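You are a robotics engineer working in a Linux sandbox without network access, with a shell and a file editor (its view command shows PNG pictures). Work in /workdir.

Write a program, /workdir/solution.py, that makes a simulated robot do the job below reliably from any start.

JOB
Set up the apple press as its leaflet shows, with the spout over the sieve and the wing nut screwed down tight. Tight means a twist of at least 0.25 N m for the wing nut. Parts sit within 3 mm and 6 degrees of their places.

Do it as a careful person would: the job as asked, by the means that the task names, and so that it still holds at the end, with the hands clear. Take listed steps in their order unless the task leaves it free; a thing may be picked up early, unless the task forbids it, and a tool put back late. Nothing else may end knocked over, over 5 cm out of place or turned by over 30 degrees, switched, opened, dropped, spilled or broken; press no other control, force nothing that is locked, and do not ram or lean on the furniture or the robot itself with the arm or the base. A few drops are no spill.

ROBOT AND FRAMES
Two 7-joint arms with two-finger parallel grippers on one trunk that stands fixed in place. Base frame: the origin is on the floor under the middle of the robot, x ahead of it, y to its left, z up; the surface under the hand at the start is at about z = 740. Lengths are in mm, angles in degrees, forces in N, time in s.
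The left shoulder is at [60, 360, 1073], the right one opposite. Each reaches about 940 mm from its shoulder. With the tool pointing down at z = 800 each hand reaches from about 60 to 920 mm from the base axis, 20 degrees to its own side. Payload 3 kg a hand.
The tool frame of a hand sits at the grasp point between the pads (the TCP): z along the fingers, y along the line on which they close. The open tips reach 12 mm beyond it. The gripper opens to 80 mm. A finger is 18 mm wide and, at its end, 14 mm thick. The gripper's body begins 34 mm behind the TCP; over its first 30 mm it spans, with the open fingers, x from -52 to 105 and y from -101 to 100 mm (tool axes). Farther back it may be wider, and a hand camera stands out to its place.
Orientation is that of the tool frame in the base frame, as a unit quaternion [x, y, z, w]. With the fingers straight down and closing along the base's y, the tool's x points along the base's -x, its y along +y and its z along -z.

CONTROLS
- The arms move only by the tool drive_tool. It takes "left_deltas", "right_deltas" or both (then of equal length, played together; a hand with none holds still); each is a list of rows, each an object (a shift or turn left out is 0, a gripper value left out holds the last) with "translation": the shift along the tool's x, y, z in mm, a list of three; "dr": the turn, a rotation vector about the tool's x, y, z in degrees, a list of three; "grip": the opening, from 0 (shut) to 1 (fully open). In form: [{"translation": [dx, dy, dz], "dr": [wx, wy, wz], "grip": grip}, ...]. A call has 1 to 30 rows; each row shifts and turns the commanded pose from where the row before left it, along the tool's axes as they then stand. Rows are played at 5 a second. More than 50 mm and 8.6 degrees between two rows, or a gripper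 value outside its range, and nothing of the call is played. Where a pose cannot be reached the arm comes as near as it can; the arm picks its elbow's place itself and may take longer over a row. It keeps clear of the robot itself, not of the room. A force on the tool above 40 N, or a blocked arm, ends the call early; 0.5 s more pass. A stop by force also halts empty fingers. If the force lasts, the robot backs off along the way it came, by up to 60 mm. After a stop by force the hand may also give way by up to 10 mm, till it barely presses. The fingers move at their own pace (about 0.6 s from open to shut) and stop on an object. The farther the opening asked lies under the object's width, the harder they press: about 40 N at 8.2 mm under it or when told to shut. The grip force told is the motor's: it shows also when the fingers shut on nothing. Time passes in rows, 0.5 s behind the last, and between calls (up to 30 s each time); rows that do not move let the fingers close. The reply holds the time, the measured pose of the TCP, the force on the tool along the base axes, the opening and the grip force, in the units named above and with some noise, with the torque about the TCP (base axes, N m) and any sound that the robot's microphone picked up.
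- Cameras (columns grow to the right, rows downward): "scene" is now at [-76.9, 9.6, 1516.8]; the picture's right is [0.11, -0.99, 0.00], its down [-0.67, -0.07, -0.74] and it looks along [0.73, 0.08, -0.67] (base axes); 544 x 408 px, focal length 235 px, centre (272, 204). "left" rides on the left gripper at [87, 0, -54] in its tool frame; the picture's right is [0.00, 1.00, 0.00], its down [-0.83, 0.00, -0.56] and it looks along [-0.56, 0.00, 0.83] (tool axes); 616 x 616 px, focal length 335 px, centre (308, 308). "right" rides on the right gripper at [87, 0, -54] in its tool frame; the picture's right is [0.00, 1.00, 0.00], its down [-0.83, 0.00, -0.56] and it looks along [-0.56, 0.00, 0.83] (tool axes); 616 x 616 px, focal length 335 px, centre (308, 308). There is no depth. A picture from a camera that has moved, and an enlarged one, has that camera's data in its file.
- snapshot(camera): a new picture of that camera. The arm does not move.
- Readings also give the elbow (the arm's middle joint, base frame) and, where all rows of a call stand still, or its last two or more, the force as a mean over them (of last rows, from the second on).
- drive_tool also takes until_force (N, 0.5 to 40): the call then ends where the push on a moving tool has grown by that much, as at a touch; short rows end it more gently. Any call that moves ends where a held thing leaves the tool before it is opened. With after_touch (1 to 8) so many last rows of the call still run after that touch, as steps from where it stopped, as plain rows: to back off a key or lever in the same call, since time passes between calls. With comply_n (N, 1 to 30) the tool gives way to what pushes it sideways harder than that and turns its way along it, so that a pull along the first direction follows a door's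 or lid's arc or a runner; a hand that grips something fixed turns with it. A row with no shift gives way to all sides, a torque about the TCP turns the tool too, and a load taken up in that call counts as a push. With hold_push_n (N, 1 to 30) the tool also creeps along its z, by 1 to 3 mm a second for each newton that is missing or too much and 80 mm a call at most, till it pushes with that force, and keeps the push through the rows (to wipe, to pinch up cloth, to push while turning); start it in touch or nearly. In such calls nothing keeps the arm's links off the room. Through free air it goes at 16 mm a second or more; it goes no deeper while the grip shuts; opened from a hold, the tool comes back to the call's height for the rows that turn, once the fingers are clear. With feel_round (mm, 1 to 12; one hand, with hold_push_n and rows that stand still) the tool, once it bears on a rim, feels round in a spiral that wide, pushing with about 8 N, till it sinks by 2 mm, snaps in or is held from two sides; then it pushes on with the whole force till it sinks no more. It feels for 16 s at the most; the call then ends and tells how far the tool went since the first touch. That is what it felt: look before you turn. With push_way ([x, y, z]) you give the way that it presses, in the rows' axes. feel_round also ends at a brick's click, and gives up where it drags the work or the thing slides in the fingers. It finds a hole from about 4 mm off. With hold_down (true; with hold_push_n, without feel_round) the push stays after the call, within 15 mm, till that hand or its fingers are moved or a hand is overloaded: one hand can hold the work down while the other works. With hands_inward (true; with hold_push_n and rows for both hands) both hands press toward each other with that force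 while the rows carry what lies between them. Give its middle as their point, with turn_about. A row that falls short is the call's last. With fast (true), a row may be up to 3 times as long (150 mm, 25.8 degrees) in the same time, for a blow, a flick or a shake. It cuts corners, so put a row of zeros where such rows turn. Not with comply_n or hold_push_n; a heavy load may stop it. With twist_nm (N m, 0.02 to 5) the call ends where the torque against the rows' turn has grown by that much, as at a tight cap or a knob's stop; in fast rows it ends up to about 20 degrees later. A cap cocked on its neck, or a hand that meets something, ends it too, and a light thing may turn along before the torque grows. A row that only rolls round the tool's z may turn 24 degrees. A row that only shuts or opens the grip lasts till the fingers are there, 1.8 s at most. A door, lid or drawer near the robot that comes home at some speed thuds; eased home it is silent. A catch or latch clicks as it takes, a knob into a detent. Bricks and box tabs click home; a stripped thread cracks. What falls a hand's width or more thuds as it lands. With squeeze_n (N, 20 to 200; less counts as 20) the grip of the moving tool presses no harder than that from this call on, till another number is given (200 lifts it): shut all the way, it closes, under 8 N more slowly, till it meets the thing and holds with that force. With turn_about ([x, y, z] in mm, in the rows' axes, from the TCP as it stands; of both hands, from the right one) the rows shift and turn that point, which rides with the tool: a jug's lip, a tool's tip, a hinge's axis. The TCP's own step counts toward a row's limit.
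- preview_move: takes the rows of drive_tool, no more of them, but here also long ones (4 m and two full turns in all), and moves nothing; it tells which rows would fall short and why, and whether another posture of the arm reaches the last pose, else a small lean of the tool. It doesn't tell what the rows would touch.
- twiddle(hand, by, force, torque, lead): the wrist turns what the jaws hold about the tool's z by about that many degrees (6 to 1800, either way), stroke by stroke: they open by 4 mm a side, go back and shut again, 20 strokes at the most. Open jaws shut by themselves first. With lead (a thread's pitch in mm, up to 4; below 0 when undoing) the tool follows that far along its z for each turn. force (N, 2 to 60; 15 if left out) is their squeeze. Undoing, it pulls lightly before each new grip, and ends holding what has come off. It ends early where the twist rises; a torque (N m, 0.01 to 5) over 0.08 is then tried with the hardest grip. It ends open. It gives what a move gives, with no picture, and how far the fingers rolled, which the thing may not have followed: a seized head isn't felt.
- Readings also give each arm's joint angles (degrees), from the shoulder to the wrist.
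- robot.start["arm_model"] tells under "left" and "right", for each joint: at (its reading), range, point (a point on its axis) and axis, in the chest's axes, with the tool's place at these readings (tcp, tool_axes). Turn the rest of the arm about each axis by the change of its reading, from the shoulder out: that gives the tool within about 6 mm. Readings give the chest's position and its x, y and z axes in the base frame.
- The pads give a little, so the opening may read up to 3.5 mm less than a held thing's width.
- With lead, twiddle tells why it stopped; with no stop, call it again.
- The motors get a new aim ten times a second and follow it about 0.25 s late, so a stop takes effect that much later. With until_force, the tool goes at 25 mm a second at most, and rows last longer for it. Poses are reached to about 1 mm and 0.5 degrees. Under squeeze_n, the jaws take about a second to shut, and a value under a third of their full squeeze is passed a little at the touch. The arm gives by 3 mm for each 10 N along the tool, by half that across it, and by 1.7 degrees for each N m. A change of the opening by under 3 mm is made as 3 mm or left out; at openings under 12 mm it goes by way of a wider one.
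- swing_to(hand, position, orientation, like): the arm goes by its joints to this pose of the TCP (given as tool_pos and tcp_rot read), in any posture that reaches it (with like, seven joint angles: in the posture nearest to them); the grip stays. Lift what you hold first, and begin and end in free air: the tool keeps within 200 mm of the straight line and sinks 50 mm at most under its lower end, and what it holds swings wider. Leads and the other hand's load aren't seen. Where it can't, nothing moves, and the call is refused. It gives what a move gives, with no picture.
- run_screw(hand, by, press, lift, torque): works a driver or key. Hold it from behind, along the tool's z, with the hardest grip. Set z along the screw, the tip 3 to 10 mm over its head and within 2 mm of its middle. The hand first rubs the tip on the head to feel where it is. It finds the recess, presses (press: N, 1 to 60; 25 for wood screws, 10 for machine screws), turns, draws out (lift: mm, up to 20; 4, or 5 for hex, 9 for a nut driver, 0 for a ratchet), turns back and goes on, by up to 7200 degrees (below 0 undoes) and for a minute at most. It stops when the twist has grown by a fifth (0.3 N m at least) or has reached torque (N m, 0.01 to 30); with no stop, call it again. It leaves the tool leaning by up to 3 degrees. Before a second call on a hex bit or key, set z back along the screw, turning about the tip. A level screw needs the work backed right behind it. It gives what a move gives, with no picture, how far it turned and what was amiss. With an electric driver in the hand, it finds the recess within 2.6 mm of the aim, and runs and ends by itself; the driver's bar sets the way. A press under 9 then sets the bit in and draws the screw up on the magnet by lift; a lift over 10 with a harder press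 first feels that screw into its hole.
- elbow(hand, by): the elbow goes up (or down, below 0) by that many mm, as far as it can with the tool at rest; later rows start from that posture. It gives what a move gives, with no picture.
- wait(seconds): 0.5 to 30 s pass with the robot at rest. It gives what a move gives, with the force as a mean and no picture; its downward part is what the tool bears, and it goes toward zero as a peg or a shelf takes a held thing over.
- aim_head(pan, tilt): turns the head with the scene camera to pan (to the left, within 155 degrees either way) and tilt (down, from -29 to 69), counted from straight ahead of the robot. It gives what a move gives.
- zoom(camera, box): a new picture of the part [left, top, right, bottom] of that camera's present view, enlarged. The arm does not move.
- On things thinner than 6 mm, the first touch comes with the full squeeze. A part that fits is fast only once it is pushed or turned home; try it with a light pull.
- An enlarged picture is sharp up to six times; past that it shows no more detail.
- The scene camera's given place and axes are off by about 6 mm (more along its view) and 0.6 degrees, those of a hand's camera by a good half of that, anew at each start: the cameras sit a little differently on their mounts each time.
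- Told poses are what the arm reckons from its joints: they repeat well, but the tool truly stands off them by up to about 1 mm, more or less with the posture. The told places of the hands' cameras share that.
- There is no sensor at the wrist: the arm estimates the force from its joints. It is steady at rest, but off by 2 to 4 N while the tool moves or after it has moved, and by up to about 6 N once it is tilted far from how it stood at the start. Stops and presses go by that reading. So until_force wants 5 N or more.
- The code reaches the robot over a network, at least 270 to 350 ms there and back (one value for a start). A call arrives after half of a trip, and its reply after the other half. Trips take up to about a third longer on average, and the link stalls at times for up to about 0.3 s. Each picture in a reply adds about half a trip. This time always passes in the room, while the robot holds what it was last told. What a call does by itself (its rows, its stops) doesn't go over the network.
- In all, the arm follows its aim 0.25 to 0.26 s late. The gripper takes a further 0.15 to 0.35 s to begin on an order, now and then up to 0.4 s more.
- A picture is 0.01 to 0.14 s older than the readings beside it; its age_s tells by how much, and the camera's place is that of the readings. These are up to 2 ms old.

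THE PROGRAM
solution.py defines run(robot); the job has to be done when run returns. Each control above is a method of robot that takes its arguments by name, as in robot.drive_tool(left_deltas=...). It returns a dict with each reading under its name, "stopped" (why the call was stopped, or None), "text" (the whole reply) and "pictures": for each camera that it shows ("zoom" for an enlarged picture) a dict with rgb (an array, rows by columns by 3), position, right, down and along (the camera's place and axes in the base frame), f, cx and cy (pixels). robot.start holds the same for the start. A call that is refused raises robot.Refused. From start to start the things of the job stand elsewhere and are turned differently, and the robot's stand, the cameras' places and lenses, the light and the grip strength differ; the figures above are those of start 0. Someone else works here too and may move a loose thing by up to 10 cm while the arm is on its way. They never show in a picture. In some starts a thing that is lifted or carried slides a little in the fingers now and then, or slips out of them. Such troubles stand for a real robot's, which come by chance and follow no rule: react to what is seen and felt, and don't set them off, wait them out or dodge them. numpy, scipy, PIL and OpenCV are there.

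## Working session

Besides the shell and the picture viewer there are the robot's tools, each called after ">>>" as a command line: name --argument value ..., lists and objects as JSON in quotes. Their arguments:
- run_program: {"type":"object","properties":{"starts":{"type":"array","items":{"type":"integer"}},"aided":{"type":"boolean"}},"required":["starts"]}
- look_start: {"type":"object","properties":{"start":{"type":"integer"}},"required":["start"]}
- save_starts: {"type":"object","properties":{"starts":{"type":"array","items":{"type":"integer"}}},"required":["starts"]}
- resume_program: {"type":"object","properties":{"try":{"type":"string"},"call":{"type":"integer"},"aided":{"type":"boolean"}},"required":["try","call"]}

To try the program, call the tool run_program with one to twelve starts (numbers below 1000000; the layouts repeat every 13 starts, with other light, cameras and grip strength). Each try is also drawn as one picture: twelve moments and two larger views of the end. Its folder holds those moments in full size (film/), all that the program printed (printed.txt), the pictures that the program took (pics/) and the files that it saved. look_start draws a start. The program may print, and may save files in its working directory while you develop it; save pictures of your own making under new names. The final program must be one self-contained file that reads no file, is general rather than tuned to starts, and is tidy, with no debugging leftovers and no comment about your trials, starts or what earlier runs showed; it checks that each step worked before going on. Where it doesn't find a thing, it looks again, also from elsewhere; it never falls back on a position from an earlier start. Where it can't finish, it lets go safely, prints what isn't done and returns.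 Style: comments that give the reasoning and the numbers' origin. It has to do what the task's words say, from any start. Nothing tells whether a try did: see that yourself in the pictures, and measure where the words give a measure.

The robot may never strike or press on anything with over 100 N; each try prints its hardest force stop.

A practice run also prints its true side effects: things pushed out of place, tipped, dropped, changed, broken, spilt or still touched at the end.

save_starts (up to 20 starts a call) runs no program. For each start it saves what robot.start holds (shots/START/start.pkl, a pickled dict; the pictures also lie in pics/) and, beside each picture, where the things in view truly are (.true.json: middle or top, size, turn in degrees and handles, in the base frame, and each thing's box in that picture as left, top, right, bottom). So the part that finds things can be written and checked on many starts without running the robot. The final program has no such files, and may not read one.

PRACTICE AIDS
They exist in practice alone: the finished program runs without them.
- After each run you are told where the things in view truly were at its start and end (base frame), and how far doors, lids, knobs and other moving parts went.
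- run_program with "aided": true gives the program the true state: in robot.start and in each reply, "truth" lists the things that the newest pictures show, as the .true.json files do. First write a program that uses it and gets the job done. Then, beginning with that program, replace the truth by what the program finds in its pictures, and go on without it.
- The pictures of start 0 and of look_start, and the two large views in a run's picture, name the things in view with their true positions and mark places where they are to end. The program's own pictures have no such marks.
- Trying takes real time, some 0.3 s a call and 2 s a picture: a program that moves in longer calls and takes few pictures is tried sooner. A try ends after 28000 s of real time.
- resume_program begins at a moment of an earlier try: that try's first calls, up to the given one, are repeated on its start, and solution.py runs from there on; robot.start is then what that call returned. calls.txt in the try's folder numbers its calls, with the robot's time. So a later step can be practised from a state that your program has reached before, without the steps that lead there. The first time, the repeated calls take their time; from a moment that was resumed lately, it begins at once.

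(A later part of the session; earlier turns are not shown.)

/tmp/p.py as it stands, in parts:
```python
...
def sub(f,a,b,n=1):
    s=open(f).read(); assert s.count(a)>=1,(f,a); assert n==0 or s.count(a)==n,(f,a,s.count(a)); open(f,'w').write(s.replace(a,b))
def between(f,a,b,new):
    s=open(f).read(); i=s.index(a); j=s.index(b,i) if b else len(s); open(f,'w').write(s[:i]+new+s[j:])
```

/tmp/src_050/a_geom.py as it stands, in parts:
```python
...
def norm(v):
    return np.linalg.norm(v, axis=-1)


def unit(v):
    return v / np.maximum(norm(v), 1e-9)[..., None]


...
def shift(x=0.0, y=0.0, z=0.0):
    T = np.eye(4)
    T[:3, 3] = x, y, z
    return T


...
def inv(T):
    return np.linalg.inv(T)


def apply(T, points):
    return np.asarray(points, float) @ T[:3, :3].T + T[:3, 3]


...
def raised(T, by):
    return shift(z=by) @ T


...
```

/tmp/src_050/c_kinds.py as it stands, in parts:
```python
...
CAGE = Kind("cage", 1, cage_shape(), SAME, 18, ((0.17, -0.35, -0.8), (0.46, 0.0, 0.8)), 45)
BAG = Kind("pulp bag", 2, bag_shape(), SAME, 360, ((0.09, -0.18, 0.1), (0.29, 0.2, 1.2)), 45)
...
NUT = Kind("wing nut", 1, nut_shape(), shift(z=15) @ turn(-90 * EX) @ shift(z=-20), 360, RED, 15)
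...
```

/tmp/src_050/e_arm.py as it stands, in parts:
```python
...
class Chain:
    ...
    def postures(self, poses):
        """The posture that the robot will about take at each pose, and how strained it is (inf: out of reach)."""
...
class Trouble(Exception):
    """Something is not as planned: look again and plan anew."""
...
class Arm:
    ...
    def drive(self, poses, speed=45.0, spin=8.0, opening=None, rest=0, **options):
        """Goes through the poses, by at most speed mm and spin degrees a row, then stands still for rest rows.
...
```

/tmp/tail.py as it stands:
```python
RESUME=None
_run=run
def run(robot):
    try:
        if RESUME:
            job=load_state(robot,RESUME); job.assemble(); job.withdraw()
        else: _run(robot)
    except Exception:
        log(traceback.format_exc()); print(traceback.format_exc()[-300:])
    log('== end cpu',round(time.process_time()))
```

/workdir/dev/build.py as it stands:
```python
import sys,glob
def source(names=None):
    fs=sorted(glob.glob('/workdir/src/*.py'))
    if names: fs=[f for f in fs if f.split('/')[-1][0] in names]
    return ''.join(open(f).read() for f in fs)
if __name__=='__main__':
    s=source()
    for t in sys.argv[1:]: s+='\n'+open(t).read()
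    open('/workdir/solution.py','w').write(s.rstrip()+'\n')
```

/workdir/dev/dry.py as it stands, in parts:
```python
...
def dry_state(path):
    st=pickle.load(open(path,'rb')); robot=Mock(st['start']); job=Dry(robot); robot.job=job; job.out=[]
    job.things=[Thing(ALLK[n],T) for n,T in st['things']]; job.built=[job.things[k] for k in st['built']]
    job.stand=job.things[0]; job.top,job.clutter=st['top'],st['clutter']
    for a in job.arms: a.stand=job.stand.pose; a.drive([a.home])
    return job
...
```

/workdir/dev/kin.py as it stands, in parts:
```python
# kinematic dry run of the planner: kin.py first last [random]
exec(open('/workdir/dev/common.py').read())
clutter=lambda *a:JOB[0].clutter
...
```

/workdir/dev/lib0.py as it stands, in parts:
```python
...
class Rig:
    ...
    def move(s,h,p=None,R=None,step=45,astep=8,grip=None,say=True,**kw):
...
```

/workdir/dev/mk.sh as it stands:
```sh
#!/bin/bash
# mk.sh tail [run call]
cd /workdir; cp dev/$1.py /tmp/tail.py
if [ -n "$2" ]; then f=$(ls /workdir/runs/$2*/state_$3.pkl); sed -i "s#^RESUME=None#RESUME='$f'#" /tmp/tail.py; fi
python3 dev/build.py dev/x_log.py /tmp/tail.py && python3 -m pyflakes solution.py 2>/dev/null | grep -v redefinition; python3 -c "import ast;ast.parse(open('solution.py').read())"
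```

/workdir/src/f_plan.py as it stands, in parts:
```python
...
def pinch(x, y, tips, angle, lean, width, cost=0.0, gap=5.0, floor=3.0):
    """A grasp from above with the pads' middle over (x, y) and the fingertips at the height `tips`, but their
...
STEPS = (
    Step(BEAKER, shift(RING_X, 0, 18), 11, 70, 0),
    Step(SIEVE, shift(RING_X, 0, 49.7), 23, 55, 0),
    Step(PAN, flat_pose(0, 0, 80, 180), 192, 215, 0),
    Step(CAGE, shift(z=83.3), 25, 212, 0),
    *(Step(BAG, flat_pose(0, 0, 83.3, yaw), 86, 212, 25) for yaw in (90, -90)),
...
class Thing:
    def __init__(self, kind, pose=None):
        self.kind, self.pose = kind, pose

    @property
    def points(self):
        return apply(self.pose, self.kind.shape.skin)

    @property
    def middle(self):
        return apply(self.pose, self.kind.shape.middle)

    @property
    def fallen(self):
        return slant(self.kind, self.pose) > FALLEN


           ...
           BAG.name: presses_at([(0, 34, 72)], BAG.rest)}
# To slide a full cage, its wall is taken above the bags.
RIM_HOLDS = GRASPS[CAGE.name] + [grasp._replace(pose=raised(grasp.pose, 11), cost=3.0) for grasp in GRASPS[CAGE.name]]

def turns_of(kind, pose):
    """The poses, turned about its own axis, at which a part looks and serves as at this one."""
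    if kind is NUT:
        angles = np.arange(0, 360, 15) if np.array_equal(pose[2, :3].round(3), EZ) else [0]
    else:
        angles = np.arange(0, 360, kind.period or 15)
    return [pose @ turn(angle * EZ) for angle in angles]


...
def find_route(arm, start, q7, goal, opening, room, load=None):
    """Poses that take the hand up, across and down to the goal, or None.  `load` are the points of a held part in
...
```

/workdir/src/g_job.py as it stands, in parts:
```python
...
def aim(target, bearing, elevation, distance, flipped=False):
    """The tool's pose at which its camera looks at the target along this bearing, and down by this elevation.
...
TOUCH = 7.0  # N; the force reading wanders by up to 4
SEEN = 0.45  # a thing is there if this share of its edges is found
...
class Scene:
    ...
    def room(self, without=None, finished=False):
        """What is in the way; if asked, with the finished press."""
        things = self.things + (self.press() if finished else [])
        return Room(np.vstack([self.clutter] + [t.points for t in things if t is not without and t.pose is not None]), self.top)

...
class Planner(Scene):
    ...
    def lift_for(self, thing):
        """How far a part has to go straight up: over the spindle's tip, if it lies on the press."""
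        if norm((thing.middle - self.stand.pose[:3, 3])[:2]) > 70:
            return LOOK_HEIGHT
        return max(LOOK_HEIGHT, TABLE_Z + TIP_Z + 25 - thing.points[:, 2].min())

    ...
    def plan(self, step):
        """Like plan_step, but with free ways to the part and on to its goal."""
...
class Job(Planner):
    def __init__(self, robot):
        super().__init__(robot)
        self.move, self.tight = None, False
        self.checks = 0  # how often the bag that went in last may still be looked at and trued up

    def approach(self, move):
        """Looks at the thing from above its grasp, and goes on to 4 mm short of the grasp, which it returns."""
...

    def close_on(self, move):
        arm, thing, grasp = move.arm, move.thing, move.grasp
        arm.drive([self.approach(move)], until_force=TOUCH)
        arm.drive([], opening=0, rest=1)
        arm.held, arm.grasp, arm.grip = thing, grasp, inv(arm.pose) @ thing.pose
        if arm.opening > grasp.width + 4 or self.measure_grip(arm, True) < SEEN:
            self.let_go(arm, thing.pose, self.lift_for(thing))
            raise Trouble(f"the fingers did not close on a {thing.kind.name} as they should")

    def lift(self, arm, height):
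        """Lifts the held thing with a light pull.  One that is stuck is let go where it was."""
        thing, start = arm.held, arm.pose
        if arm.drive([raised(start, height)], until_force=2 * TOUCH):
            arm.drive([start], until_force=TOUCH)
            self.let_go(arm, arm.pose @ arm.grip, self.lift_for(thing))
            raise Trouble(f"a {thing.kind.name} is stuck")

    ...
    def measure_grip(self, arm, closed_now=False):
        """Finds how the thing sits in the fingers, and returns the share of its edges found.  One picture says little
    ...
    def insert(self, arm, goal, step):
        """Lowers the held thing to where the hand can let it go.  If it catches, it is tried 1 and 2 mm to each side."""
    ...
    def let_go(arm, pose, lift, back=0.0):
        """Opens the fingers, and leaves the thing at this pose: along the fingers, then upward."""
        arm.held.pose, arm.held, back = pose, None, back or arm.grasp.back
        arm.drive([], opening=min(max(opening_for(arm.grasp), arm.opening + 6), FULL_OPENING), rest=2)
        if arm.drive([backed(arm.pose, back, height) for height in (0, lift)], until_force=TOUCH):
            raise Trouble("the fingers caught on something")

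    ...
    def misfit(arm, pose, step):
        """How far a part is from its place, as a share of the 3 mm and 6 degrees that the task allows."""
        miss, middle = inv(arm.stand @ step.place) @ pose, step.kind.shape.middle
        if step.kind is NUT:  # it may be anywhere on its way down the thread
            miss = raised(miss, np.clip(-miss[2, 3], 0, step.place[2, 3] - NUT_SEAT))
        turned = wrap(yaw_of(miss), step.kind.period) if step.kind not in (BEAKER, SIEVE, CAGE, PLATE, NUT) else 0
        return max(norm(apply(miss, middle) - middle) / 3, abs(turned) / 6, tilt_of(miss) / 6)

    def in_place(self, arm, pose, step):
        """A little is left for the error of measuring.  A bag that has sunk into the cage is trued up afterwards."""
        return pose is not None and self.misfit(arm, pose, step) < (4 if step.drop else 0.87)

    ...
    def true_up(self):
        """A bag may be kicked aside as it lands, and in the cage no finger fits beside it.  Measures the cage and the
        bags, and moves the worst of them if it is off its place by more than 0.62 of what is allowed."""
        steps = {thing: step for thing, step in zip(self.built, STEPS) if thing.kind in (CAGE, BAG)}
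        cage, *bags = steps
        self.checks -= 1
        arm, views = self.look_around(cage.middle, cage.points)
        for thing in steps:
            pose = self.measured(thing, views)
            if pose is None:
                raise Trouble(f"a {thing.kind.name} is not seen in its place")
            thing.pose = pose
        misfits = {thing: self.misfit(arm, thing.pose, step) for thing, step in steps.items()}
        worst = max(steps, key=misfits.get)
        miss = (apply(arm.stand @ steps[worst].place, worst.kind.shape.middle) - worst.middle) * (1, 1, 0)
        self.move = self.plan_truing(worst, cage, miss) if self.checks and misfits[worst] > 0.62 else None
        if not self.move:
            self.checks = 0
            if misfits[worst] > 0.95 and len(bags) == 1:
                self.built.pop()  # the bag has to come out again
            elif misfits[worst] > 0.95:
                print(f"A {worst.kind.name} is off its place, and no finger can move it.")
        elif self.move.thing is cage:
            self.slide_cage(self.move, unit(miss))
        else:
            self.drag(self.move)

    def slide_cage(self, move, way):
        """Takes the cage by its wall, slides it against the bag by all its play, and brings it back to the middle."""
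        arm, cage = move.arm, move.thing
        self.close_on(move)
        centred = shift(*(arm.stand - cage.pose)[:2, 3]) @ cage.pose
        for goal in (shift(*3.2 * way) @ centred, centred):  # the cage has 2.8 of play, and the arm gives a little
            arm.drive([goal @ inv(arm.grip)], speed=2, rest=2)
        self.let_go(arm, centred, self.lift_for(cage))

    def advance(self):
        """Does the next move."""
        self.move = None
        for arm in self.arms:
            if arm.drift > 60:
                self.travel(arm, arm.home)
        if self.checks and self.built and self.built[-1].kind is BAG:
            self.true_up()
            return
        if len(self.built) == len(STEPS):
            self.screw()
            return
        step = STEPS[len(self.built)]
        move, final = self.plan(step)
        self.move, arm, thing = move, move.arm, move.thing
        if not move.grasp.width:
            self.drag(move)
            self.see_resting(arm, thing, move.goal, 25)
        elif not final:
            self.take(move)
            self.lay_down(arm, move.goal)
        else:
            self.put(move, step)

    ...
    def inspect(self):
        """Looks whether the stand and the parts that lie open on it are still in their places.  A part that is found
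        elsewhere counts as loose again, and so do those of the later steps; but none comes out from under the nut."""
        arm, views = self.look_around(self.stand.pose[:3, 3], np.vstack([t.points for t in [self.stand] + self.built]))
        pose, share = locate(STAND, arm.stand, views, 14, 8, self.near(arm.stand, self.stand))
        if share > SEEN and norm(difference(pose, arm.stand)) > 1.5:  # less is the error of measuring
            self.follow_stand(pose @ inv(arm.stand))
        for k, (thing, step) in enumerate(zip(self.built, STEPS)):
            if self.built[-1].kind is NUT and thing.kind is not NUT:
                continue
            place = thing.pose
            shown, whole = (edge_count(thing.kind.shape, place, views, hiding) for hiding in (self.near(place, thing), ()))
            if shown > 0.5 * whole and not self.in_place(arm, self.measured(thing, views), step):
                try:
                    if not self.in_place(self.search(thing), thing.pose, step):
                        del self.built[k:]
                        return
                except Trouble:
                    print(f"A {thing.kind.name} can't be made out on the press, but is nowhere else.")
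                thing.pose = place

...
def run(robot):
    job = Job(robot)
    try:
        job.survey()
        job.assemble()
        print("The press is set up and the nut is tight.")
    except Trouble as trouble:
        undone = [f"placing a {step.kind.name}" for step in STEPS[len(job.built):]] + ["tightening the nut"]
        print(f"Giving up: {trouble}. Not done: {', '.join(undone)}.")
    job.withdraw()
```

```bash
cd /workdir/src && cat > /tmp/e1.py <<'EOF'
import sys; sys.path.insert(0,'/workdir/dev')
from p import *
between('f_plan.py','# To slide a full cage, its wall','\n\ndef turns_of','''# To slide the cage, its wall is taken square to the middle, or it would swivel as the pads close; if need be, above the bags.
RIM_HOLDS = [pinch(58.8, side * -0.4, tips, side * 90, lean, 8, cost, gap=7)
             for tips, cost in ((69, 0.0), (80, 3.0)) for side in (1, -1) for lean in (44, 48)]
''')
sub('e_arm.py','''    @property
    def drift(self):''','''    def creep_to(self, goal):
        """Friction leaves the arm up to 1.5 mm short of a near goal, so what is left over is added to the next aim."""
        short = np.zeros(3)
        for _ in range(4):
            self.drive([shift(*short) @ goal], speed=2, rest=2)
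            short = (goal - self.pose)[:3, 3] * (1, 1, 0)
            if norm(short) < 0.6:
                return

    @property
    def drift(self):''')
g='g_job.py'
between(g,'    def close_on(self, move):','    def lift(self','''    def close_on(self, move, look=True):
        arm, thing, grasp = move.arm, move.thing, move.grasp
        tool = self.approach(move)
        if arm.drive([tool], until_force=TOUCH) and norm((tool - arm.pose)[:3, 3]) > 5.5:
            raise Trouble(f"the fingers met something on their way to a {thing.kind.name}")
        arm.drive([], opening=0, rest=1)
        arm.held, arm.grasp, arm.grip = thing, grasp, inv(arm.pose) @ thing.pose
        if not arm.holding or arm.opening > grasp.width + 4 or look and self.measure_grip(arm, True) < SEEN:
            self.let_go(arm, thing.pose, self.lift_for(thing))
            raise Trouble(f"the fingers did not close on a {thing.kind.name} as they should")

''')
sub(g,'''        """A little is left for the error of measuring.  A bag that has sunk into the cage is trued up afterwards."""
        return pose is not None and self.misfit(arm, pose, step) < (4 if step.drop else 0.87)''',
'''        """A little is left for the error of measuring.  A bag, and the cage that it has sunk into, are trued up afterwards."""
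        trued = step.kind is BAG or step.kind is CAGE and any(thing.kind is BAG for thing in self.built)
        return pose is not None and self.misfit(arm, pose, step) < (4 if trued else 0.87)''')
sub(g,'''                print(f"A {worst.kind.name} is off its place, and no finger can move it.")
        elif self.move.thing is cage:
            self.slide_cage(self.move, unit(miss))''','''                self.flaws.append(f"a {worst.kind.name} is off its place, and no finger can move it")
        elif self.move.thing is cage:
            self.slide_cage(self.move, None if worst is cage else unit(miss))''')
between(g,'    def slide_cage','    def advance','''    def slide_cage(self, move, way):
        """Takes the cage by its wall, slides it this way against a bag by all its play, and brings it to the middle."""
        arm, cage = move.arm, move.thing
        self.close_on(move, look=False)
        centred = shift(*(arm.stand - cage.pose)[:2, 3]) @ cage.pose
        tool = centred @ move.grasp.pose
        if way is not None:
            arm.drive([shift(*3.8 * way) @ tool], speed=2, rest=2)  # the cage has 2.8 of play, and the arm stays 1 short
        arm.creep_to(tool)
        self.let_go(arm, centred, self.lift_for(cage))

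''')
sub(g,'''        elsewhere counts as loose again, and so do those of the later steps; but none comes out from under the nut."""''',
'''        elsewhere counts as loose again, and so do those of the later steps."""''')
sub(g,'''        for k, (thing, step) in enumerate(zip(self.built, STEPS)):
            if self.built[-1].kind is NUT and thing.kind is not NUT:
                continue
            place = thing.pose''','''        for k, (thing, step) in enumerate(zip(self.built, STEPS)):
            later = [t.kind for t in self.built[k + 1:]]
            if NUT in later or later.count(BAG) == 2:  # nothing comes out from under these
                continue
            place = thing.pose''')
sub(g,'''                    print(f"A {thing.kind.name} can't be made out on the press, but is nowhere else.")''',
'''                    self.flaws.append(f"a {thing.kind.name} can't be made out on the press, though it is nowhere else")''')
sub(g,'''        self.move, self.tight = None, False
''','''        self.move, self.tight, self.flaws = None, False, []
''')
sub(g,'''        print("The press is set up and the nut is tight.")''','''        print("The press is set up and the nut is tight" + "".join(f"; but {flaw}" for flaw in job.flaws) + ".")''')
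EOF
python3 /tmp/e1.py && sed -n 1,20p c_kinds.py; grep -n "Kind = \|class Kind" *.py
```

```text
# A kind of thing.  `rest` is its pose when it lies on the table, `period` the turn after which it looks the
# same (0: round).  `colour` bounds its redness, blueness and lightness (logarithms, against the table's green);
# that colour is looked for in the level cut at the height `cut`.
Kind = namedtuple("Kind", "name count shape rest period colour cut")
BROWN = ((0.33, -0.32, -0.7), (0.62, 0.0, 0.6))
RED = ((0.58, -0.02, -0.8), (1.5, 0.3, 0.6))
STAND = Kind("stand", 1, stand_shape(), SAME, 360, BROWN, 15)
PAN = Kind("drip pan", 1, pan_shape(), SAME, 360, RED, 12)
CAGE = Kind("cage", 1, cage_shape(), SAME, 18, ((0.17, -0.35, -0.8), (0.46, 0.0, 0.8)), 45)
BAG = Kind("pulp bag", 2, bag_shape(), SAME, 360, ((0.09, -0.18, 0.1), (0.29, 0.2, 1.2)), 45)
BOARD = Kind("half-moon board", 2, board_shape(), SAME, 360, BROWN, 10)
BLOCK = Kind("block", 4, block_shape(), SAME, 180, ((0.17, -0.3, -0.1), (0.39, 0.04, 0.9)), 12)
PLATE = Kind("pressure plate", 1, plate_shape(), SAME, 0, ((0.08, 0.1, -1.2), (0.22, 0.27, -0.05)), 5)
NUT = Kind("wing nut", 1, nut_shape(), shift(z=15) @ turn(-90 * EX) @ shift(z=-20), 360, RED, 15)
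SIEVE = Kind("sieve", 1, sieve_shape(), SAME, 0, ((0.08, -1.2, -0.3), (0.4, -0.2, 0.9)), 23)
BEAKER = Kind("beaker", 1, beaker_shape(), SAME, 0, ((-0.06, 0.035, 0.08), (0.14, 0.2, 0.8)), 4)
# Large things come first, so that a piece of one isn't taken for a small thing of the same colour.
PARTS = (PAN, CAGE, BAG, BOARD, BLOCK, PLATE, NUT, SIEVE, BEAKER)
TABLE_COLOUR = ((-0.08, -0.05, -0.9), (0.085, 0.075, 0.4))
LEAFLET_COLOUR = ((0.06, -0.05, -0.1), (0.26, 0.2, 1.3))
c_kinds.py:4:Kind = namedtuple("Kind", "name count shape rest period colour cut")
```

```bash
cd /workdir && bash dev/mk.sh x_t 058_start89 263 && grep -n "^RESUME" solution.py
```

```text
2437:RESUME='/workdir/runs/058_start89/state_263.pkl'
```

>>> resume_program --try "058_start89" --call 263 --aided true

```text
start 89: the program ran to its end; ended at 807 s after 43 calls; force stops 0; side effects: none; picture: runs/059_start89/film.png
truly, at the start (base frame, mm): press stand middle [666.0, 89.0, 873.0], turned -90.0 degrees; juice beaker middle [525.0, 244.0, 765.0], turned 20.0 degrees; juice sieve middle [523.0, 375.0, 753.0], turned 129.0 degrees; drip pan middle [698.0, 300.0, 751.0], turned -82.0 degrees; slatted cage middle [706.0, -125.0, 780.0], turned -15.0 degrees; apple pulp bag middle [644.0, 474.0, 776.0], turned -91.0 degrees; half-moon board middle [647.0, -288.0, 756.0], turned -83.0 degrees; apple pulp bag middle [861.0, 468.0, 776.0], turned 163.0 degrees; half-moon board middle [730.0, -343.0, 756.0], turned 86.0 degrees; pressing block middle [513.0, -66.0, 750.0], turned -106.0 degrees; pressing block middle [503.0, -192.0, 750.0], turned -168.0 degrees; pressing block middle [460.0, -282.0, 750.0], turned 85.0 degrees; pressing block middle [578.0, -383.0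, 750.0], turned -10.0 degrees; pressure plate middle [545.0, -278.0, 750.0], turned -151.0 degrees; wing nut middle [505.0, 486.0, 755.0], turned -101.0 degrees
truly, at the end (base frame, mm): press stand middle [666.0, 89.0, 873.0], turned -90.0 degrees; juice beaker middle [593.0, 90.0, 783.0], turned -11.0 degrees; juice sieve middle [593.0, 90.0, 803.0], turned 9.0 degrees; drip pan middle [684.0, 89.0, 831.0], turned -90.0 degrees; slatted cage middle [696.0, 88.0, 863.0], turned -144.0 degrees; apple pulp bag middle [723.0, 89.0, 859.0], turned -90.0 degrees; half-moon board middle [647.0, -288.0, 756.0], turned -83.0 degrees; apple pulp bag middle [668.0, 89.0, 859.0], turned 89.0 degrees; half-moon board middle [730.0, -343.0, 756.0], turned 86.0 degrees; pressing block middle [513.0, -66.0, 750.0], turned -106.0 degrees; pressing block middle [503.0, -192.0, 750.0], turned -168.0 degrees; pressing block middle [460.0, -282.0, 750.0], turned 85.0 degrees; pressing block middle [578.0, -383.0, 750.0], turned -10.0 degrees; pressure plate middle [545.0, -278.0, 750.0], turned -151.0 degrees; wing nut middle [505.0, 486.0, 755.0], turned -101.0 degrees
```

```bash
cd /workdir && python3 dev/lg.py 059 276 320 2 | cut -c1-200 | grep -v " wait "
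```

```text
# 059_start89
 278 t=738 l n=13 p=[646.7,120.8,1118.8] F=[-0.1,0.2,0.2] o=21.6
 err [ 0.7 0.2 -0.5 -0.1 -0. 0.1]
 279 fit cage share=0.72 d=[ 0.07 0.39 0.01 -0. -0. 0.04] at=[694.99 88.64 823.09] yaw=144.1 tilt=0.1
 280 t=747 l n=6 u p=[645.7,121.1,915.9] F=[-0.6,-0.1,0.7] o=21.6
 err [-0.3 0.1 0.7 -0.1 -0. 0. ]
 281 t=748 l n=1 u p=[645.6,120.9,910.9] F=[-0.3,0.1,1.2] o=21.6
 err [-0.4 -0.1 -0.3 -0.1 -0. 0. ]
 282 t=750 l n=1 p=[645.7,121.0,910.9] F=[0.2,-0.1,1.4] o=7.5
 283 t=751 l n=4 p=[643.9,123.1,911.0] F=[1.6,-3.2,1.5] o=7.3
 err [ 0.2 -1.1 -0.2 -0.3 -0.2 -0.2]
 284 t=753 l n=4 p=[646.3,122.5,911.2] F=[-0.1,0.2,1.0] o=7.3
 err [ 0.2 1.3 -0. 0.6 0.4 0.3]
 285 t=755 l n=4 p=[645.8,119.6,911.1] F=[-0.3,0.8,0.3] o=7.3
 err [-0.1 -0.2 -0.1 -0.2 -0. -0.1]
 286 t=756 l n=4 p=[646.3,122.6,911.0] F=[-0.6,0.7,0.9] o=7.3
 err [-0.1 -0.1 -0.2 -0.2 -0. -0.1]
 287 t=758 l n=4 p=[645.9,119.9,911.8] F=[-0.9,1.1,0.8] o=7.3
 err [0. 0.2 0.6 0.3 0.1 0.4]
 288 t=759 l n=2 p=[645.9,119.9,911.9] F=[-0.8,1.1,0.8] o=22.3
 289 t=769 l n=6 u p=[646.0,119.9,1120.0] F=[0.5,0.1,-0.4] o=22.3
 err [ 0.1 0. 0. -0. 0. -0. ]
289 !! trued {'cage23': '[-0. -0.6 -0.3] 0.2 0.21','pulp bag19': '[-0.8 0.1 0.1] -0.8 0.27','pulp bag94': '[1.7 1.3 0. ] 0.9 0.71'} checks 3
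[([684.0,89.0,831.0],-90.0,0),([696.0,88.0,863.0],-144.0,0),([724.0,88.0,859.0],-89.0,0),([668.0,88.0,859.0],89.0,0)]
289 == true_up
 290 t=772 l n=11 p=[692.3,182.3,1124.1] F=[-1.5,-0.6,-0.5] o=22.3
 err [ 0.2 0. 0. -0. -0.1 -0.3]
 291 t=773 elbow l n=0 {'hand': 'left','by': 21.814589006526376} p=[692.2,182.0,1124.2] F=[-0.8,-0.2,-0.3] o=22.3
 294 t=778 l n=12 p=[608.8,125.7,1124.4] F=[0.8,0.3,0.7] o=22.3
 err [-0.3 0.2 0.3 0.1 -0. 0.1]
 297 t=783 l n=12 p=[626.0,26.0,1124.3] F=[0.8,0.5,-0.4] o=22.3
 err [ 0.5 -0.4 0.2 -0.2 0.1 0.3]
 300 t=792 l n=30 p=[654.5,97.9,1135.9] F=[-0.1,-0.2,-0.4] o=22.3
 301 t=794 l n=5 p=[656.8,105.4,1137.2] F=[-2.1,-0.6,-0.2] o=22.3
 err [-0.2 0.3 0.1 -0.2 -0.2 0.1]
303 !! trued {'cage23': '[-0.1 -1. -0.1] 0.4 0.32','pulp bag19': '[-0.7 0.3 0.1] -0.8 0.25','pulp bag94': '[ 0.6 -0.1 0. ] -0.2 0.21'} checks 0
[([684.0,89.0,831.0],-90.0,0),([696.0,88.0,863.0],-144.0,0),([723.0,89.0,859.0],-90.0,0),([668.0,89.0,859.0],89.0,0)]
 304 t=803 l n=30 p=[431.4,490.3,1112.2] F=[-0.6,-0.2,0.3] o=22.3
 err [ 1.4 0.3 2.2 0.3 0.3 -0.1]
 305 t=806 swing l n=0 {'hand': 'left','position': [431.4,490.3,1112.2],'orientation': [0.001,1.0,0.003,-0.003],'like': [-21.369036790846316,-28.879810122106722,1.9171906786533184,141.27189013324235,0
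 306 t=807 r n=4 p=[429.7,-490.2,1109.7] F=[0.8,1.5,-1.2] o=0.0
 err [-0.3 -0.2 -0.3 0. 0.1 0.1]
306 == end cpu 5
```

```bash
cd /workdir/src && cat > /tmp/e2.py <<'EOF'
import sys; sys.path.insert(0,'/workdir/dev')
from p import *
between('e_arm.py','    def creep_to','    @property\n    def drift','''    def creep_to(self, goal):
        """Friction may leave the arm 1.5 mm short of a near goal.  It is then sent on, aiming beyond by half of that."""
        short = np.zeros(3)
        for _ in range(3):
            self.drive([shift(*short / 2) @ goal], speed=2, rest=2)
            short = (goal - self.pose)[:3, 3] * (1, 1, 0)
            if norm(short) < 0.8:
                return

''')
EOF
python3 /tmp/e2.py; cd ..; python3 dev/lg.py 058_start82 44 140 1 | cut -c1-200 | grep -A22 "take drip pan" | head -60;  python3 dev/lg.py 058_start85 44 240 1 | cut -c1-200 | grep -A25 "take drip pan" | head -60
```

```text
76 == take drip pan left g70 cost=3.6 from [734.03 328.08 739.87] yaw 176 to [684.79 90.15 819.96] yaw -180 cpu=23
 78 fit pan share=0.83 d=[-0.77 0.31 -0.05 0. 0. -0.14] at=[734.76 328.4 739.82] yaw=175.7 tilt=0.0
83 TROUBLE take the fingers did not close on a drip pan as they should
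83 == recover
83 == search drip pan
92 !! find_at drip pan (array([810.9 ,349.54,751.23]),0)
105 !! confirm drip pan (array([811.11,349.5 ,751.06]),0,array([-0.,-0.,1.])) truth ([811.0,349.0,751.0],0)
105 !! verdict drip pan False [-137.3 -259.3 -80.1] -0.6 0.0
122 == inspect
 verdict sieve True [ 0.2 -0. 0.8] 0.0 0.6
136 !! clutter 8749 0
136 == take drip pan left g18 cost=2.1 from [822.01 349.39 739.86] yaw 179 to [684.79 90.15 819.96] yaw -180 cpu=48
 138 fit pan share=0.90 d=[ 0.32 -0.5 -0.02 0. -0. 0.17] at=[822.33 348.89 739.84] yaw=179.6 tilt=0.0
88 == take drip pan left g10 cost=2.2 from [692.08 256.72 739.95] yaw 74 to [635.55 53.28 820.05] yaw 179 cpu=32
 90 fit pan share=0.84 d=[-0.2 -0.25 -0.08 0. 0. 0. ] at=[691.88 256.47 739.87] yaw=74.2 tilt=0.0
 94 fit pan share=0.86 d=[-1. 0.49 0.27 -0.22 -0.05 -0.69] at=[691.39 257.02 738.88] yaw=74.6 tilt=0.8
 98 fit pan share=0.40 d=[ 0.8 -0.12 0.05 -0.03 0.09 0.58] at=[ 634.73 53.01 1035.93] yaw=178.5 tilt=0.3
 98 fit pan share=0.73 d=[ 0.19 -0.4 0.16 0.89 0.64 1.26] at=[ 640.74 51.32 1028.28] yaw=178.6 tilt=4.9
99 == put [635.55 53.28 820.05] 178.9
 100 fit pan share=0.76 d=[-0.07 0.06 0.1 -0.03 0.18 -0.1 ] at=[ 635.39 52.99 1012.51] yaw=178.8 tilt=0.0
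 100 fit pan share=0.80 d=[ 0.84 -0.99 -0.77 1.56 0.61 1.14] at=[ 635.62 53.3 1011.85] yaw=178.7 tilt=0.7
 105 fit pan share=0.58 d=[-0.17 0.11 0.24 -0.19 -0.19 -0.87] at=[635.38 53.39 820.29] yaw=178.0 tilt=0.3
 105 fit pan share=0.72 d=[-0.18 0.16 0.01 0. -0. -0.45] at=[635.37 53.44 820.06] yaw=170.1 tilt=0.0
 105 fit pan share=0.73 d=[ 0.02 -0.08 0.31 -0.3 -0.55 -0.12] at=[635.39 53.36 820.37] yaw=169.9 tilt=0.6
105 !! verdict drip pan False [ 0.1 -1.8 0.2] -9.0 0.6
105 TROUBLE advance a drip pan does not seem to be in its place
105 == recover
105 == search drip pan
114 !! find_at drip pan (array([624.25,55.38,831.12]),0)
127 !! confirm drip pan (array([624.17,55.45,830.76]),0,array([-0.01,0. ,1. ])) truth ([624.0,55.0,831.0],0)
127 !! verdict drip pan False [ 0.5 -1.9 -0.5] -8.9 0.3
146 == inspect
 verdict sieve True [-0. -0.6 1.2] 0.0 0.5
160 !! clutter 9262 0
160 == take drip pan right g55 cost=1.7 from [634.95 53.53 819.61] yaw 170 to [634.94 53.57 819.9 ] yaw 179 cpu=51
 164 fit pan share=0.69 d=[-0.32 0.23 0.01 0. 0. 0.01] at=[634.64 53.76 819.62] yaw=170.0 tilt=0.3
 168 fit pan share=0.75 d=[-0.51 -0.3 0.49 0.32 0.01 0.4 ] at=[634.92 53.75 818.9 ] yaw=170.0 tilt=0.6
 168 fit pan share=0.83 d=[ 0.58 -0.1 -0.28 -0.33 0.23 -0.14] at=[635.04 53.45 818.09] yaw=169.9 tilt=0.6
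 171 fit pan share=0.77 d=[-0.1 -0.07 -0.04 -0.07 0.03 0.12] at=[ 634.62 53.49 1035.15] yaw=178.7 tilt=0.4
 171 fit pan share=0.75 d=[-0.06 0.07 0.05 -0.42 -0.26 -0.15] at=[ 634.65 53.33 1035.12] yaw=178.6 tilt=0.9
172 == put [634.94 53.57 819.9 ] 178.9
 173 fit pan share=0.62 d=[-0.86 -0.25 0.63 0.61 -0.41 0.47] at=[ 635.8 54.2 1011.56] yaw=178.8 tilt=1.0
 173 fit pan share=0.78 d=[ 0.91 0.27 -0.71 -0.2 0.13 -0.76] at=[ 635.93 53.57 1009.53] yaw=179.1 tilt=0.8
 178 fit pan share=0.71 d=[ 0.34 0.81 0.16 0.13 -0.41 0.26] at=[635.29 54.38 820.06] yaw=179.1 tilt=0.4
 178 fit pan share=0.71 d=[ 0.34 0.17 -0.01 0. -0. 0.81] at=[635.28 54.34 819.89] yaw=179.1 tilt=0.0
 178 fit pan share=0.72 d=[ 0.02 0.05 0.17 0.15 -0.38 0.04] at=[635.29 54.39 820.06] yaw=179.1 tilt=0.4
 verdict drip pan True [-0.3 -0.7 0.1] 0.3 0.4
178 == take cage right g2 cost=1.6 from [ 756.57 -141.75 739.96] yaw -152 to [634.94 53.57 823.2 ] yaw 53 cpu=55
 181 fit cage share=0.90 d=[ 0.67 -0.26 -0.04 -0. 0. 0.04] at=[ 757.24 -142.01 739.92] yaw=-152.0 tilt=0.0
 185 fit cage share=0.92 d=[-1.73 -0.63 -1.01 -0.9 -0.04 1.55] at=[ 757.81 -143.95 739.45] yaw=-153.7 tilt=0.3
 189 fit cage share=0.93 d=[-0.11 0.04 -0.13 -0.02 -0.12 -0.07] at=[ 635.41 52.98 1034.86] yaw=52.9 tilt=0.3
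190 == put [634.94 53.57 823.2 ] 52.9
 191 fit cage share=0.91 d=[-0.02 0.14 -0.13 -0.07 -0.07 -0.1 ] at=[633.73 52.39 848.84] yaw=52.9 tilt=0.5
 196 fit cage share=0.81 d=[ 0.6 -0.15 0.23 -0.09 0.1 -0.06] at=[635.54 53.42 823.43] yaw=52.8 tilt=0.1
 196 fit cage share=0.83 d=[ 0.7 -0.07 0.01 -0. 0. -0.06] at=[635.64 53.51 823.2 ] yaw=52.8 tilt=0.0
 196 fit cage share=0.81 d=[-0.05 -0.07 0.24 -0.08 0.07 0. ] at=[635.58 53.44 823.44] yaw=52.8 tilt=0.1
 verdict cage True [ 0.7 -0.1 0.2] -0.1 0.1
196 == take pulp bag left g20 cost=0.8 from [830.87 492.11 739.99] yaw 78 to [635.55 53.28 848.35] yaw 89 cpu=58
 199 fit bag share=0.97 d=[-0.39 -0.2 0.01 -0. 0. 0.12] at=[831.23 491.91 740. ] yaw=77.9 tilt=0.0
 203 fit bag share=0.97 d=[ 0.05 0.67 -0.14 -0.01 0.02 -0.19] at=[831.7 491.82 740.57] yaw=78.0 tilt=0.1
```

```bash
cd /workdir; python3 dev/lg.py 058_start91 44 130 1 | cut -c1-200 | head -50;  python3 dev/lg.py 058_start92 44 600 0 | cut -c1-200 | grep -B6 -A12 "TROUBLE"; for f in runs/058*/log.txt; do echo $f $(grep -c "== put" $f); done
```

```text
# 058_start91
calib [-2.21 -4.5 2.04 0.52 0.17 0.1 ] [687.01 26.61 739.92] 1.3501179795530391 0.8735720506089176
 45 fit bag share=0.86 d=[-0.56 0.24 -0. 0. -0. 0.24] at=[622.06 533.83 740. ] yaw=-144.4 tilt=0.0
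 45 fit bag share=0.17 d=[ 0.97 0.43 0. 0. 0. -0.49] at=[651.8 769.25 740. ] yaw=-176.9 tilt=0.0
45 !! clutter 8995 0
45 == take beaker right g3 cost=0.1 from [592.04 167.39 739.97] yaw -90 to [584.18 25.94 758.14] yaw -134 cpu=12
 48 fit beaker share=0.86 d=[-0.33 0.39 0.02 0. -0. -0. ] at=[591.71 169.28 739.99] yaw=-90.0 tilt=0.0
53 TROUBLE take the fingers did not close on a beaker as they should
53 == recover
53 == search beaker
63 !! find_at beaker (array([556.02,209.87,765. ]),0)
76 !! confirm beaker (array([556.03,209.85,765.03]),0,array([0.,0.,1.])) truth ([556.0,210.0,765.0],0)
76 !! verdict beaker False [-23.8 186.3 -17.9] -0.3 0.0
 94 fit bag share=0.82 d=[ 0.1 0.4 -0.09 0.31 -0.2 0.1 ] at=[622.16 534.22 739.91] yaw=-144.3 tilt=0.4
94 == inspect
109 !! clutter 8991 0
109 == take beaker right g2 cost=0.1 from [556.03 209.85 740.03] yaw -105 to [584.18 25.94 758.14] yaw -134 cpu=21
 113 fit beaker share=0.89 d=[ 0.09 -0.1 0.03 0. -0. -0. ] at=[556.12 212.76 740.06] yaw=-104.9 tilt=0.0
 117 fit beaker share=0.91 d=[-0.19 0.09 -0.17 0.05 -0.18 -0.02] at=[556. 212.58 740.39] yaw=-105.0 tilt=0.2
 120 fit beaker share=0.86 d=[-0.02 -0.06 -0.05 0.01 -0.04 -0. ] at=[583.68 26.11 828.28] yaw=-133.9 tilt=0.2
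121 == put [584.18 25.94 758.14] -133.7
 122 fit beaker share=0.87 d=[ 0.02 -0.04 -0.03 -0.01 -0.02 0. ] at=[583.8 25.89 769.83] yaw=-133.9 tilt=0.2
 124 t=304 r n=1 u p=[583.8,26.2,804.0] F=[0.6,1.5,0.4] o=55.4 STOP1 the force on the tool 
 127 fit beaker share=0.92 d=[ 0.02 -0.01 0.35 0.13 -0.17 -0. ] at=[584.2 25.94 758.49] yaw=-133.7 tilt=0.2
 127 fit beaker share=0.92 d=[ 0.09 0.11 0.03 0. -0. -0. ] at=[584.26 26.05 758.17] yaw=-133.7 tilt=0.0
 127 fit beaker share=0.92 d=[-0.06 -0.11 0.33 0.14 -0.17 -0. ] at=[584.2 25.95 758.49] yaw=-133.7 tilt=0.2
 verdict beaker True [-0.1 -0.1 0.4] -0.0 0.2
127 == take sieve left g2 cost=0.1 from [576.24 279.16 740.01] yaw 120 to [584.24 24.19 789.62] yaw 136 cpu=23
 130 fit sieve share=0.88 d=[-0.38 -0.26 0. -0. -0. -0. ] at=[575.86 278.91 740.01] yaw=120.0 tilt=0.0
162 == true_up
175 !! trued {'cage27': '[ 0.7 -0.4 -0.4] 0.0 0.30','pulp bag29': '[-0.2 -0.2 -0.4] -0.1 0.15','pulp bag11': '[ 1.3 0.3 -0.2] -0.1 0.45'} checks 0
175 == take half-moon board right g38 cost=1.2 from [ 569.09 -402.23 739.98] yaw -63 to [610.26 87.05 895.25] yaw 84 cpu=34
187 == put [610.26 87.05 895.25] 83.8
 verdict half-moon board True [ 0.1 -0.6 -0.1] -0.2 0.4
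193 == take half-moon board left g54 cost=3.6 from [790.83 63.36 740.04] yaw -14 to [609.81 86.46 895.19] yaw -96 cpu=37
201 TROUBLE advance the left hand has no free way
201 == recover
201 == lay_down
207 == search half-moon board
216 !! find_at half-moon board (array([635.73,516.58,756.04]),0)
229 !! confirm half-moon board (array([635.58,516.54,755.94]),0,array([-0.,-0.,1.])) truth ([636.0,517.0,756.0],0)
229 !! verdict half-moon board False [-430.3 -48.4 -155.2] 6.4 0.0
248 == inspect
 verdict sieve True [1.4 0.1 0.2] 0.0 0.2
 verdict drip pan True [-0.4 0. -1. ] 0.3 0.8
 verdict cage True [ 0.7 -0.3 -0.4] 0.0 0.2
 verdict pulp bag True [ 1.2 -0.8 -0.3] -0.0 1.5
 verdict half-moon board True [-0. -0.7 -0.3] -0.1 0.5
runs/058_start82/log.txt 15
runs/058_start83/log.txt 14
runs/058_start84/log.txt 16
runs/058_start85/log.txt 16
runs/058_start86/log.txt 14
runs/058_start87/log.txt 14
runs/058_start88/log.txt 14
runs/058_start89/log.txt 6
runs/058_start90/log.txt 14
runs/058_start91/log.txt 15
runs/058_start92/log.txt 15
runs/058_start93/log.txt 14
```

```bash
cd /workdir; python3 dev/lg.py 058_start92 193 203 3 | cut -c1-220; cat dev/common.py | head -40; ls dev
```

```text
# 058_start92
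 193 fit board share=0.90 d=[ 0.5 -0.05 -0.22 -0.18 0.31 -0.16] at=[610.75 87. 895.03] yaw=83.6 tilt=0.4
 193 fit board share=0.73 d=[ 0.38 -0.37 0. 0. 0. -0.15] at=[610.63 85.18 895.25] yaw=83.6 tilt=0.0
 193 fit board share=0.79 d=[-0.36 0.45 0.82 1.66 0.74 0.18] at=[610.28 85.63 896.07] yaw=83.8 tilt=1.8
 verdict half-moon board True [ 0.1 -0.6 -0.1] -0.2 0.4
193 == take half-moon board left g54 cost=3.6 from [790.83 63.36 740.04] yaw -14 to [609.81 86.46 895.19] yaw -96 cpu=37
 194 t=511 r n=19 p=[430.2,-490.6,1112.0] F=[-0.1,1.8,1.4] M=[-0.09,-0.1,-0.11] o=26.4 g=0.0 q7=-23.6 q=[-29.8,-29.6,9.2]
 err [ 0.2 -0.6 2. -0.2 0. 0.1]
 195 t=516 l n=18 p=[798.4,93.2,862.1] F=[0.3,1.5,-1.0] M=[-0.16,-0.08,-0.15] o=77.8 g=0.0 q7=81.9 q=[-2.2,64.7,27.6]
 err [ 0.2 -0.2 0.7 0.1 0. 0.1]
 196 fit board share=0.92 d=[ 0.04 0.78 0.01 0. -0. -0.09] at=[790.86 64.13 740.05] yaw=-13.8 tilt=0.0
 197 t=521 l n=3 u p=[799.0,93.9,776.3] F=[0.3,0.6,0.5] M=[-0.3,0.09,-0.15] o=77.8 g=0.0 q7=78.8 q=[0.2,74.8,26.0]
 err [ 0.8 -0.3 0.9 0.1 -0.1 0.1]
 198 t=522 l n=1 u p=[798.3,94.5,771.3] F=[0.4,0.6,0.3] M=[-0.36,0.05,-0.16] o=77.8 g=0.0 q7=77.9 q=[0.1,75.6,26.2]
 err [ 0.1 0.3 -0.1 -0.5 -0.1 -0.4]
 199 t=524 l n=1 p=[798.3,94.2,771.1] F=[0.3,0.6,0.0] M=[-0.41,0.09,-0.14] o=67.4 g=31.5 q7=77.9 q=[0.1,75.7,26.2]
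 200 fit board share=0.94 d=[ 0.11 0.01 0.03 -0.03 -0.01 -0.03] at=[790.84 64.13 739.89] yaw=-14.0 tilt=0.1
 201 t=527 l n=1 {'until_force': 14.0} p=[798.2,94.1,801.7] F=[0.2,1.2,-2.5] M=[-0.36,0.0,-0.21] o=67.4 g=31.6 q7=78.8 q=[-0.8,71.3,26.4]
 err [-0.1 -0.1 0.6 -0. -0. -0.2]
201 TROUBLE advance the left hand has no free way
201 == recover
201 == lay_down
 202 t=535 l n=28 p=[638.5,515.8,816.7] F=[-1.6,0.0,-0.5] M=[0.27,-0.16,-0.16] o=67.4 g=31.9 q7=-0.2 q=[-29.9,52.3,23.5]
 err [-1.5 -0.2 0.4 -0. 0. 0.4]
 203 fit board share=0.90 d=[ 0.06 -0.02 -0.05 0.02 0.06 -0.01] at=[607.59 515.5 785.51] yaw=-89.4 tilt=0.4
import sys; sys.path.insert(0,'/workdir/dev')
from build import source
exec(compile(source(),'src','exec'))
import pickle,glob,json,time
from PIL import Image
np.set_printoptions(precision=2,suppress=True,linewidth=170)
def tile(L,out='/tmp/m.png',cols=3,size=None):
    if size: L=[cv2.resize(np.ascontiguousarray(i),(size,size*i.shape[0]//i.shape[1]),interpolation=cv2.INTER_AREA) for i in L]
    cols=min(cols,len(L)); h=max(i.shape[0] for i in L); w=max(i.shape[1] for i in L)
    W=np.zeros((h*((len(L)+cols-1)//cols),w*cols,3),np.uint8)
    for k,i in enumerate(L): W[h*(k//cols):h*(k//cols)+i.shape[0],w*(k%cols):w*(k%cols)+i.shape[1]]=i
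    Image.fromarray(W).save(out)
def toolpose(r,h): return pose_of(Rotation.from_quat(r[h+'_tcp_rot']).as_matrix().T,r[h+'_tool_pos'])
NAMES={'press stand':'stand','juice beaker':'beaker','juice sieve':'sieve','drip pan':'pan','slatted cage':'cage','apple pulp bag':'bag','half-moon board':'board','pressing block':'block','pressure plate':'plate','wing nut':'nut'}
def true_poses(truth):
    out=[]
    for t in truth:
        n=NAMES.get(t['name']); 
        if not n: continue
        x,y,_=t['centre']; yaw=t['yaw']; z=t['foot_top_z'][0]
        T={'stand':flat_pose(x,y,z,yaw+90)@shift(30),'pan':flat_pose(x,y,z,yaw-90)@shift(-10.5),'bag':flat_pose(x,y,z,yaw)@shift(0,-27),'board':flat_pose(x,y,z,yaw)@shift(0,-27.3),
           'nut':flat_pose(x,y,z+15,yaw-180)@turn(-90*EX)@shift(0,0,-20)}.get(n,flat_pose(x,y,z,yaw))
        out.append((n,T))
    return out
SURVEYS=sorted(glob.glob('/workdir/runs/01[12]_start*/survey.pkl'))
def draw(view,things,rgb,scale=1):
    im=cv2.resize(np.ascontiguousarray(rgb),None,fx=scale,fy=scale,interpolation=cv2.INTER_CUBIC)
    for sh,T in things:
        P,n,w,d=outline(sh,T,view,[t for t in things if t[1] is not T])
        for p,ww in zip((view.project(P)+.5)*scale-.5,w): cv2.circle(im,tuple((p*16).astype(int)),14,(0,255,255) if ww>0.41 else (255,0,255),-1,cv2.LINE_AA,4)
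    return im[::-1,::-1]
def told_tool(p): return pose_of([p['right'],p['down'],p['along']],p['position'])@inv(CAMERA)
KINDS=dict(stand=STAND,pan=PAN,cage=CAGE,bag=BAG,board=BOARD,block=BLOCK,plate=PLATE,nut=NUT,sieve=SIEVE,beaker=BEAKER)
def perr(kind,T,tp):
    d=min((difference(T,X) for n,X in tp if KINDS[n] is kind),key=lambda d:norm(d[:3])); 
    return np.r_[d[:2],wrap(d[5],kind.period) if kind.period else 0]
bagcal.py
build.py
cal.pkl
common.py
crop.py
dims_fing.py
dims_parts.py
dims_stand.py
dims_stand2.py
dry.py
edges.py
endcheck.py
fit0.py
kin.py
kinfall.py
lg.py
lib0.py
mk.sh
mont.py
off.py
p.py
pv.py
showfind.py
slides.py
t.py
t_bag.py
t_bagstat.py
t_bagstat2.py
t_blk.py
t_clutter.py
t_det.py
t_end.py
t_end2.py
t_find.py
t_grip.py
t_loc.py
t_plan.py
t_sag.py
t_scr.py
t_st.py
t_still.py
t_tru.py
t_twist.py
t_zig.py
trace.py
why.py
x_drop.py
x_log.py
x_nut.py
x_one.py
x_run.py
x_survey.py
x_t.py
```

```bash
cd /workdir; cat dev/t_tru.py; cat dev/dry.py | head -50
```

```text
src=open('/workdir/dev/kin.py').read().split("if __name__")[0]; exec(src)
for n in range(13):
    job=make(n); out=[]
    for nb in (1,2):
        P=job.press()[:4+nb]; job.things=[job.stand]+P; job.built=P; cage=P[3]; bag=P[-1]
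        row=[]
        for a in (0,45,90,135):
            m=job.plan_truing(cage,cage,apply(job.stand.pose@turn(a*EZ),2*EX)-job.stand.pose[:3,3]); row.append(m and f'{m.arm.side[0]}{m.cost:.1f}/{m.grasp.cost:.0f}')
        m=job.plan_truing(bag,cage,bag.pose[:3,0]*3); row.append(m and f'top{m.cost:.1f}')
        out.append(row)
    print(job.layout,round(yaw_of(job.stand.pose)),out,flush=True)
# dry.py run:state ...   plays the planner on from a saved state, until one more step is built
__name__='x'; exec(open('/workdir/dev/kin.py').read())
ALLK={k.name:k for k in (STAND,)+PARTS}
def dry_state(path):
    st=pickle.load(open(path,'rb')); robot=Mock(st['start']); job=Dry(robot); robot.job=job; job.out=[]
    job.things=[Thing(ALLK[n],T) for n,T in st['things']]; job.built=[job.things[k] for k in st['built']]
    job.stand=job.things[0]; job.top,job.clutter=st['top'],st['clutter']
    for a in job.arms: a.stand=job.stand.pose; a.drive([a.home])
    return job
for arg in sys.argv[1:]:
    r,n=arg.split(':'); job=dry_state(glob.glob(f'/workdir/runs/{r}*/state_{n}.pkl')[0]); k=len(job.built); t=time.time(); res='many'
    for _ in range(6):
        try: job.advance()
        except Trouble as e:
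            job.out.append(str(e)[:20])
            if len(job.out)>2 and job.out[-1]==job.out[-2] or any(a.held for a in job.arms): res='FAIL '+str(e); break
        if len(job.built)>k: res='ok'; break
    print(arg,res,f'{time.time()-t:.0f}s',*job.out,flush=True)
```

```bash
cd /workdir; export OMP_NUM_THREADS=1; (python3 dev/t_tru.py > /tmp/tru.txt 2>&1 &) ; cat > dev/t.py <<'EOF'
import sys; sys.argv=sys.argv[:1]
exec(open('/workdir/dev/dry.py').read())
job=dry_state('/workdir/runs/058_start92/state_193.pkl')
step=STEPS[len(job.built)]; move,final=job.plan(step); arm,thing,grasp=move.arm,move.thing,move.grasp
start=move.source@grasp.pose; load=apply(inv(grasp.pose),thing.kind.shape.skin[::4]); print(arm.side,final,move.cost,arm.chain.postures(start[None])[0][0,6],arm.chain.low[6],arm.chain.high[6])
for y in (0,5):
  for q7 in (60,78.8,90):
    end=raised(move.goal@shift(y=y)@grasp.pose,step.over)
    w=find_route(arm,raised(start,30),q7,end,78,job.room(thing),load); print(y,q7,w and len(w),arm.chain.postures(end[None]))
EOF
python3 dev/t.py; sleep 45; cat /tmp/tru.txt
```

```text
left True 3.6441416519326832 74.14114308632662 -209.0 119.0
0 60 19 (array([[ 20.44,  51.32,   3.42,  39.43,   8.39, 122.7 ,  19.53]]), array([0.98]))
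0 78.8 19 (array([[ 20.44,  51.32,   3.42,  39.43,   8.39, 122.7 ,  19.53]]), array([0.98]))
0 90 19 (array([[ 20.44,  51.32,   3.42,  39.43,   8.39, 122.7 ,  19.53]]), array([0.98]))
5 60 None (array([[ 20.44,  58.37,   4.1 ,  26.76,   8.13, 128.25,  20.5 ]]), array([inf]))
5 78.8 None (array([[ 20.44,  58.37,   4.1 ,  26.76,   8.13, 128.25,  20.5 ]]), array([inf]))
5 90 None (array([[ 20.44,  58.37,   4.1 ,  26.76,   8.13, 128.25,  20.5 ]]), array([inf]))
0 1 [['l1.0/1', 'r0.9/1', 'l0.8/1', 'l0.8/1', 'top0.2'], ['r0.5/4', 'r0.5/4', 'l0.6/4', 'l0.6/4', 'top0.5']]
1 -6 [['l0.8/1', 'r0.8/1', 'r0.8/1', 'l0.8/1', 'top0.2'], ['l0.4/4', 'l0.4/4', 'l0.5/4', 'l0.5/4', 'top0.3']]
3 180 [['l0.7/1', 'l0.7/1', 'l0.8/1', 'l0.8/1', 'top0.2'], ['l0.4/4', 'l0.4/4', 'l0.5/4', 'l0.5/4', 'top0.2']]
10 4 [['l0.8/1', 'r0.9/1', 'r0.9/1', 'l0.8/1', 'top0.2'], ['r0.5/4', 'r0.5/4', 'l0.6/4', 'l0.6/4', 'top0.3']]
12 -176 [['l0.8/1', 'r0.8/1', 'r0.8/1', 'l0.8/1', 'top0.3'], ['r0.5/4', 'r0.5/4', 'l0.6/4', 'l0.5/4', 'top0.2']]
```

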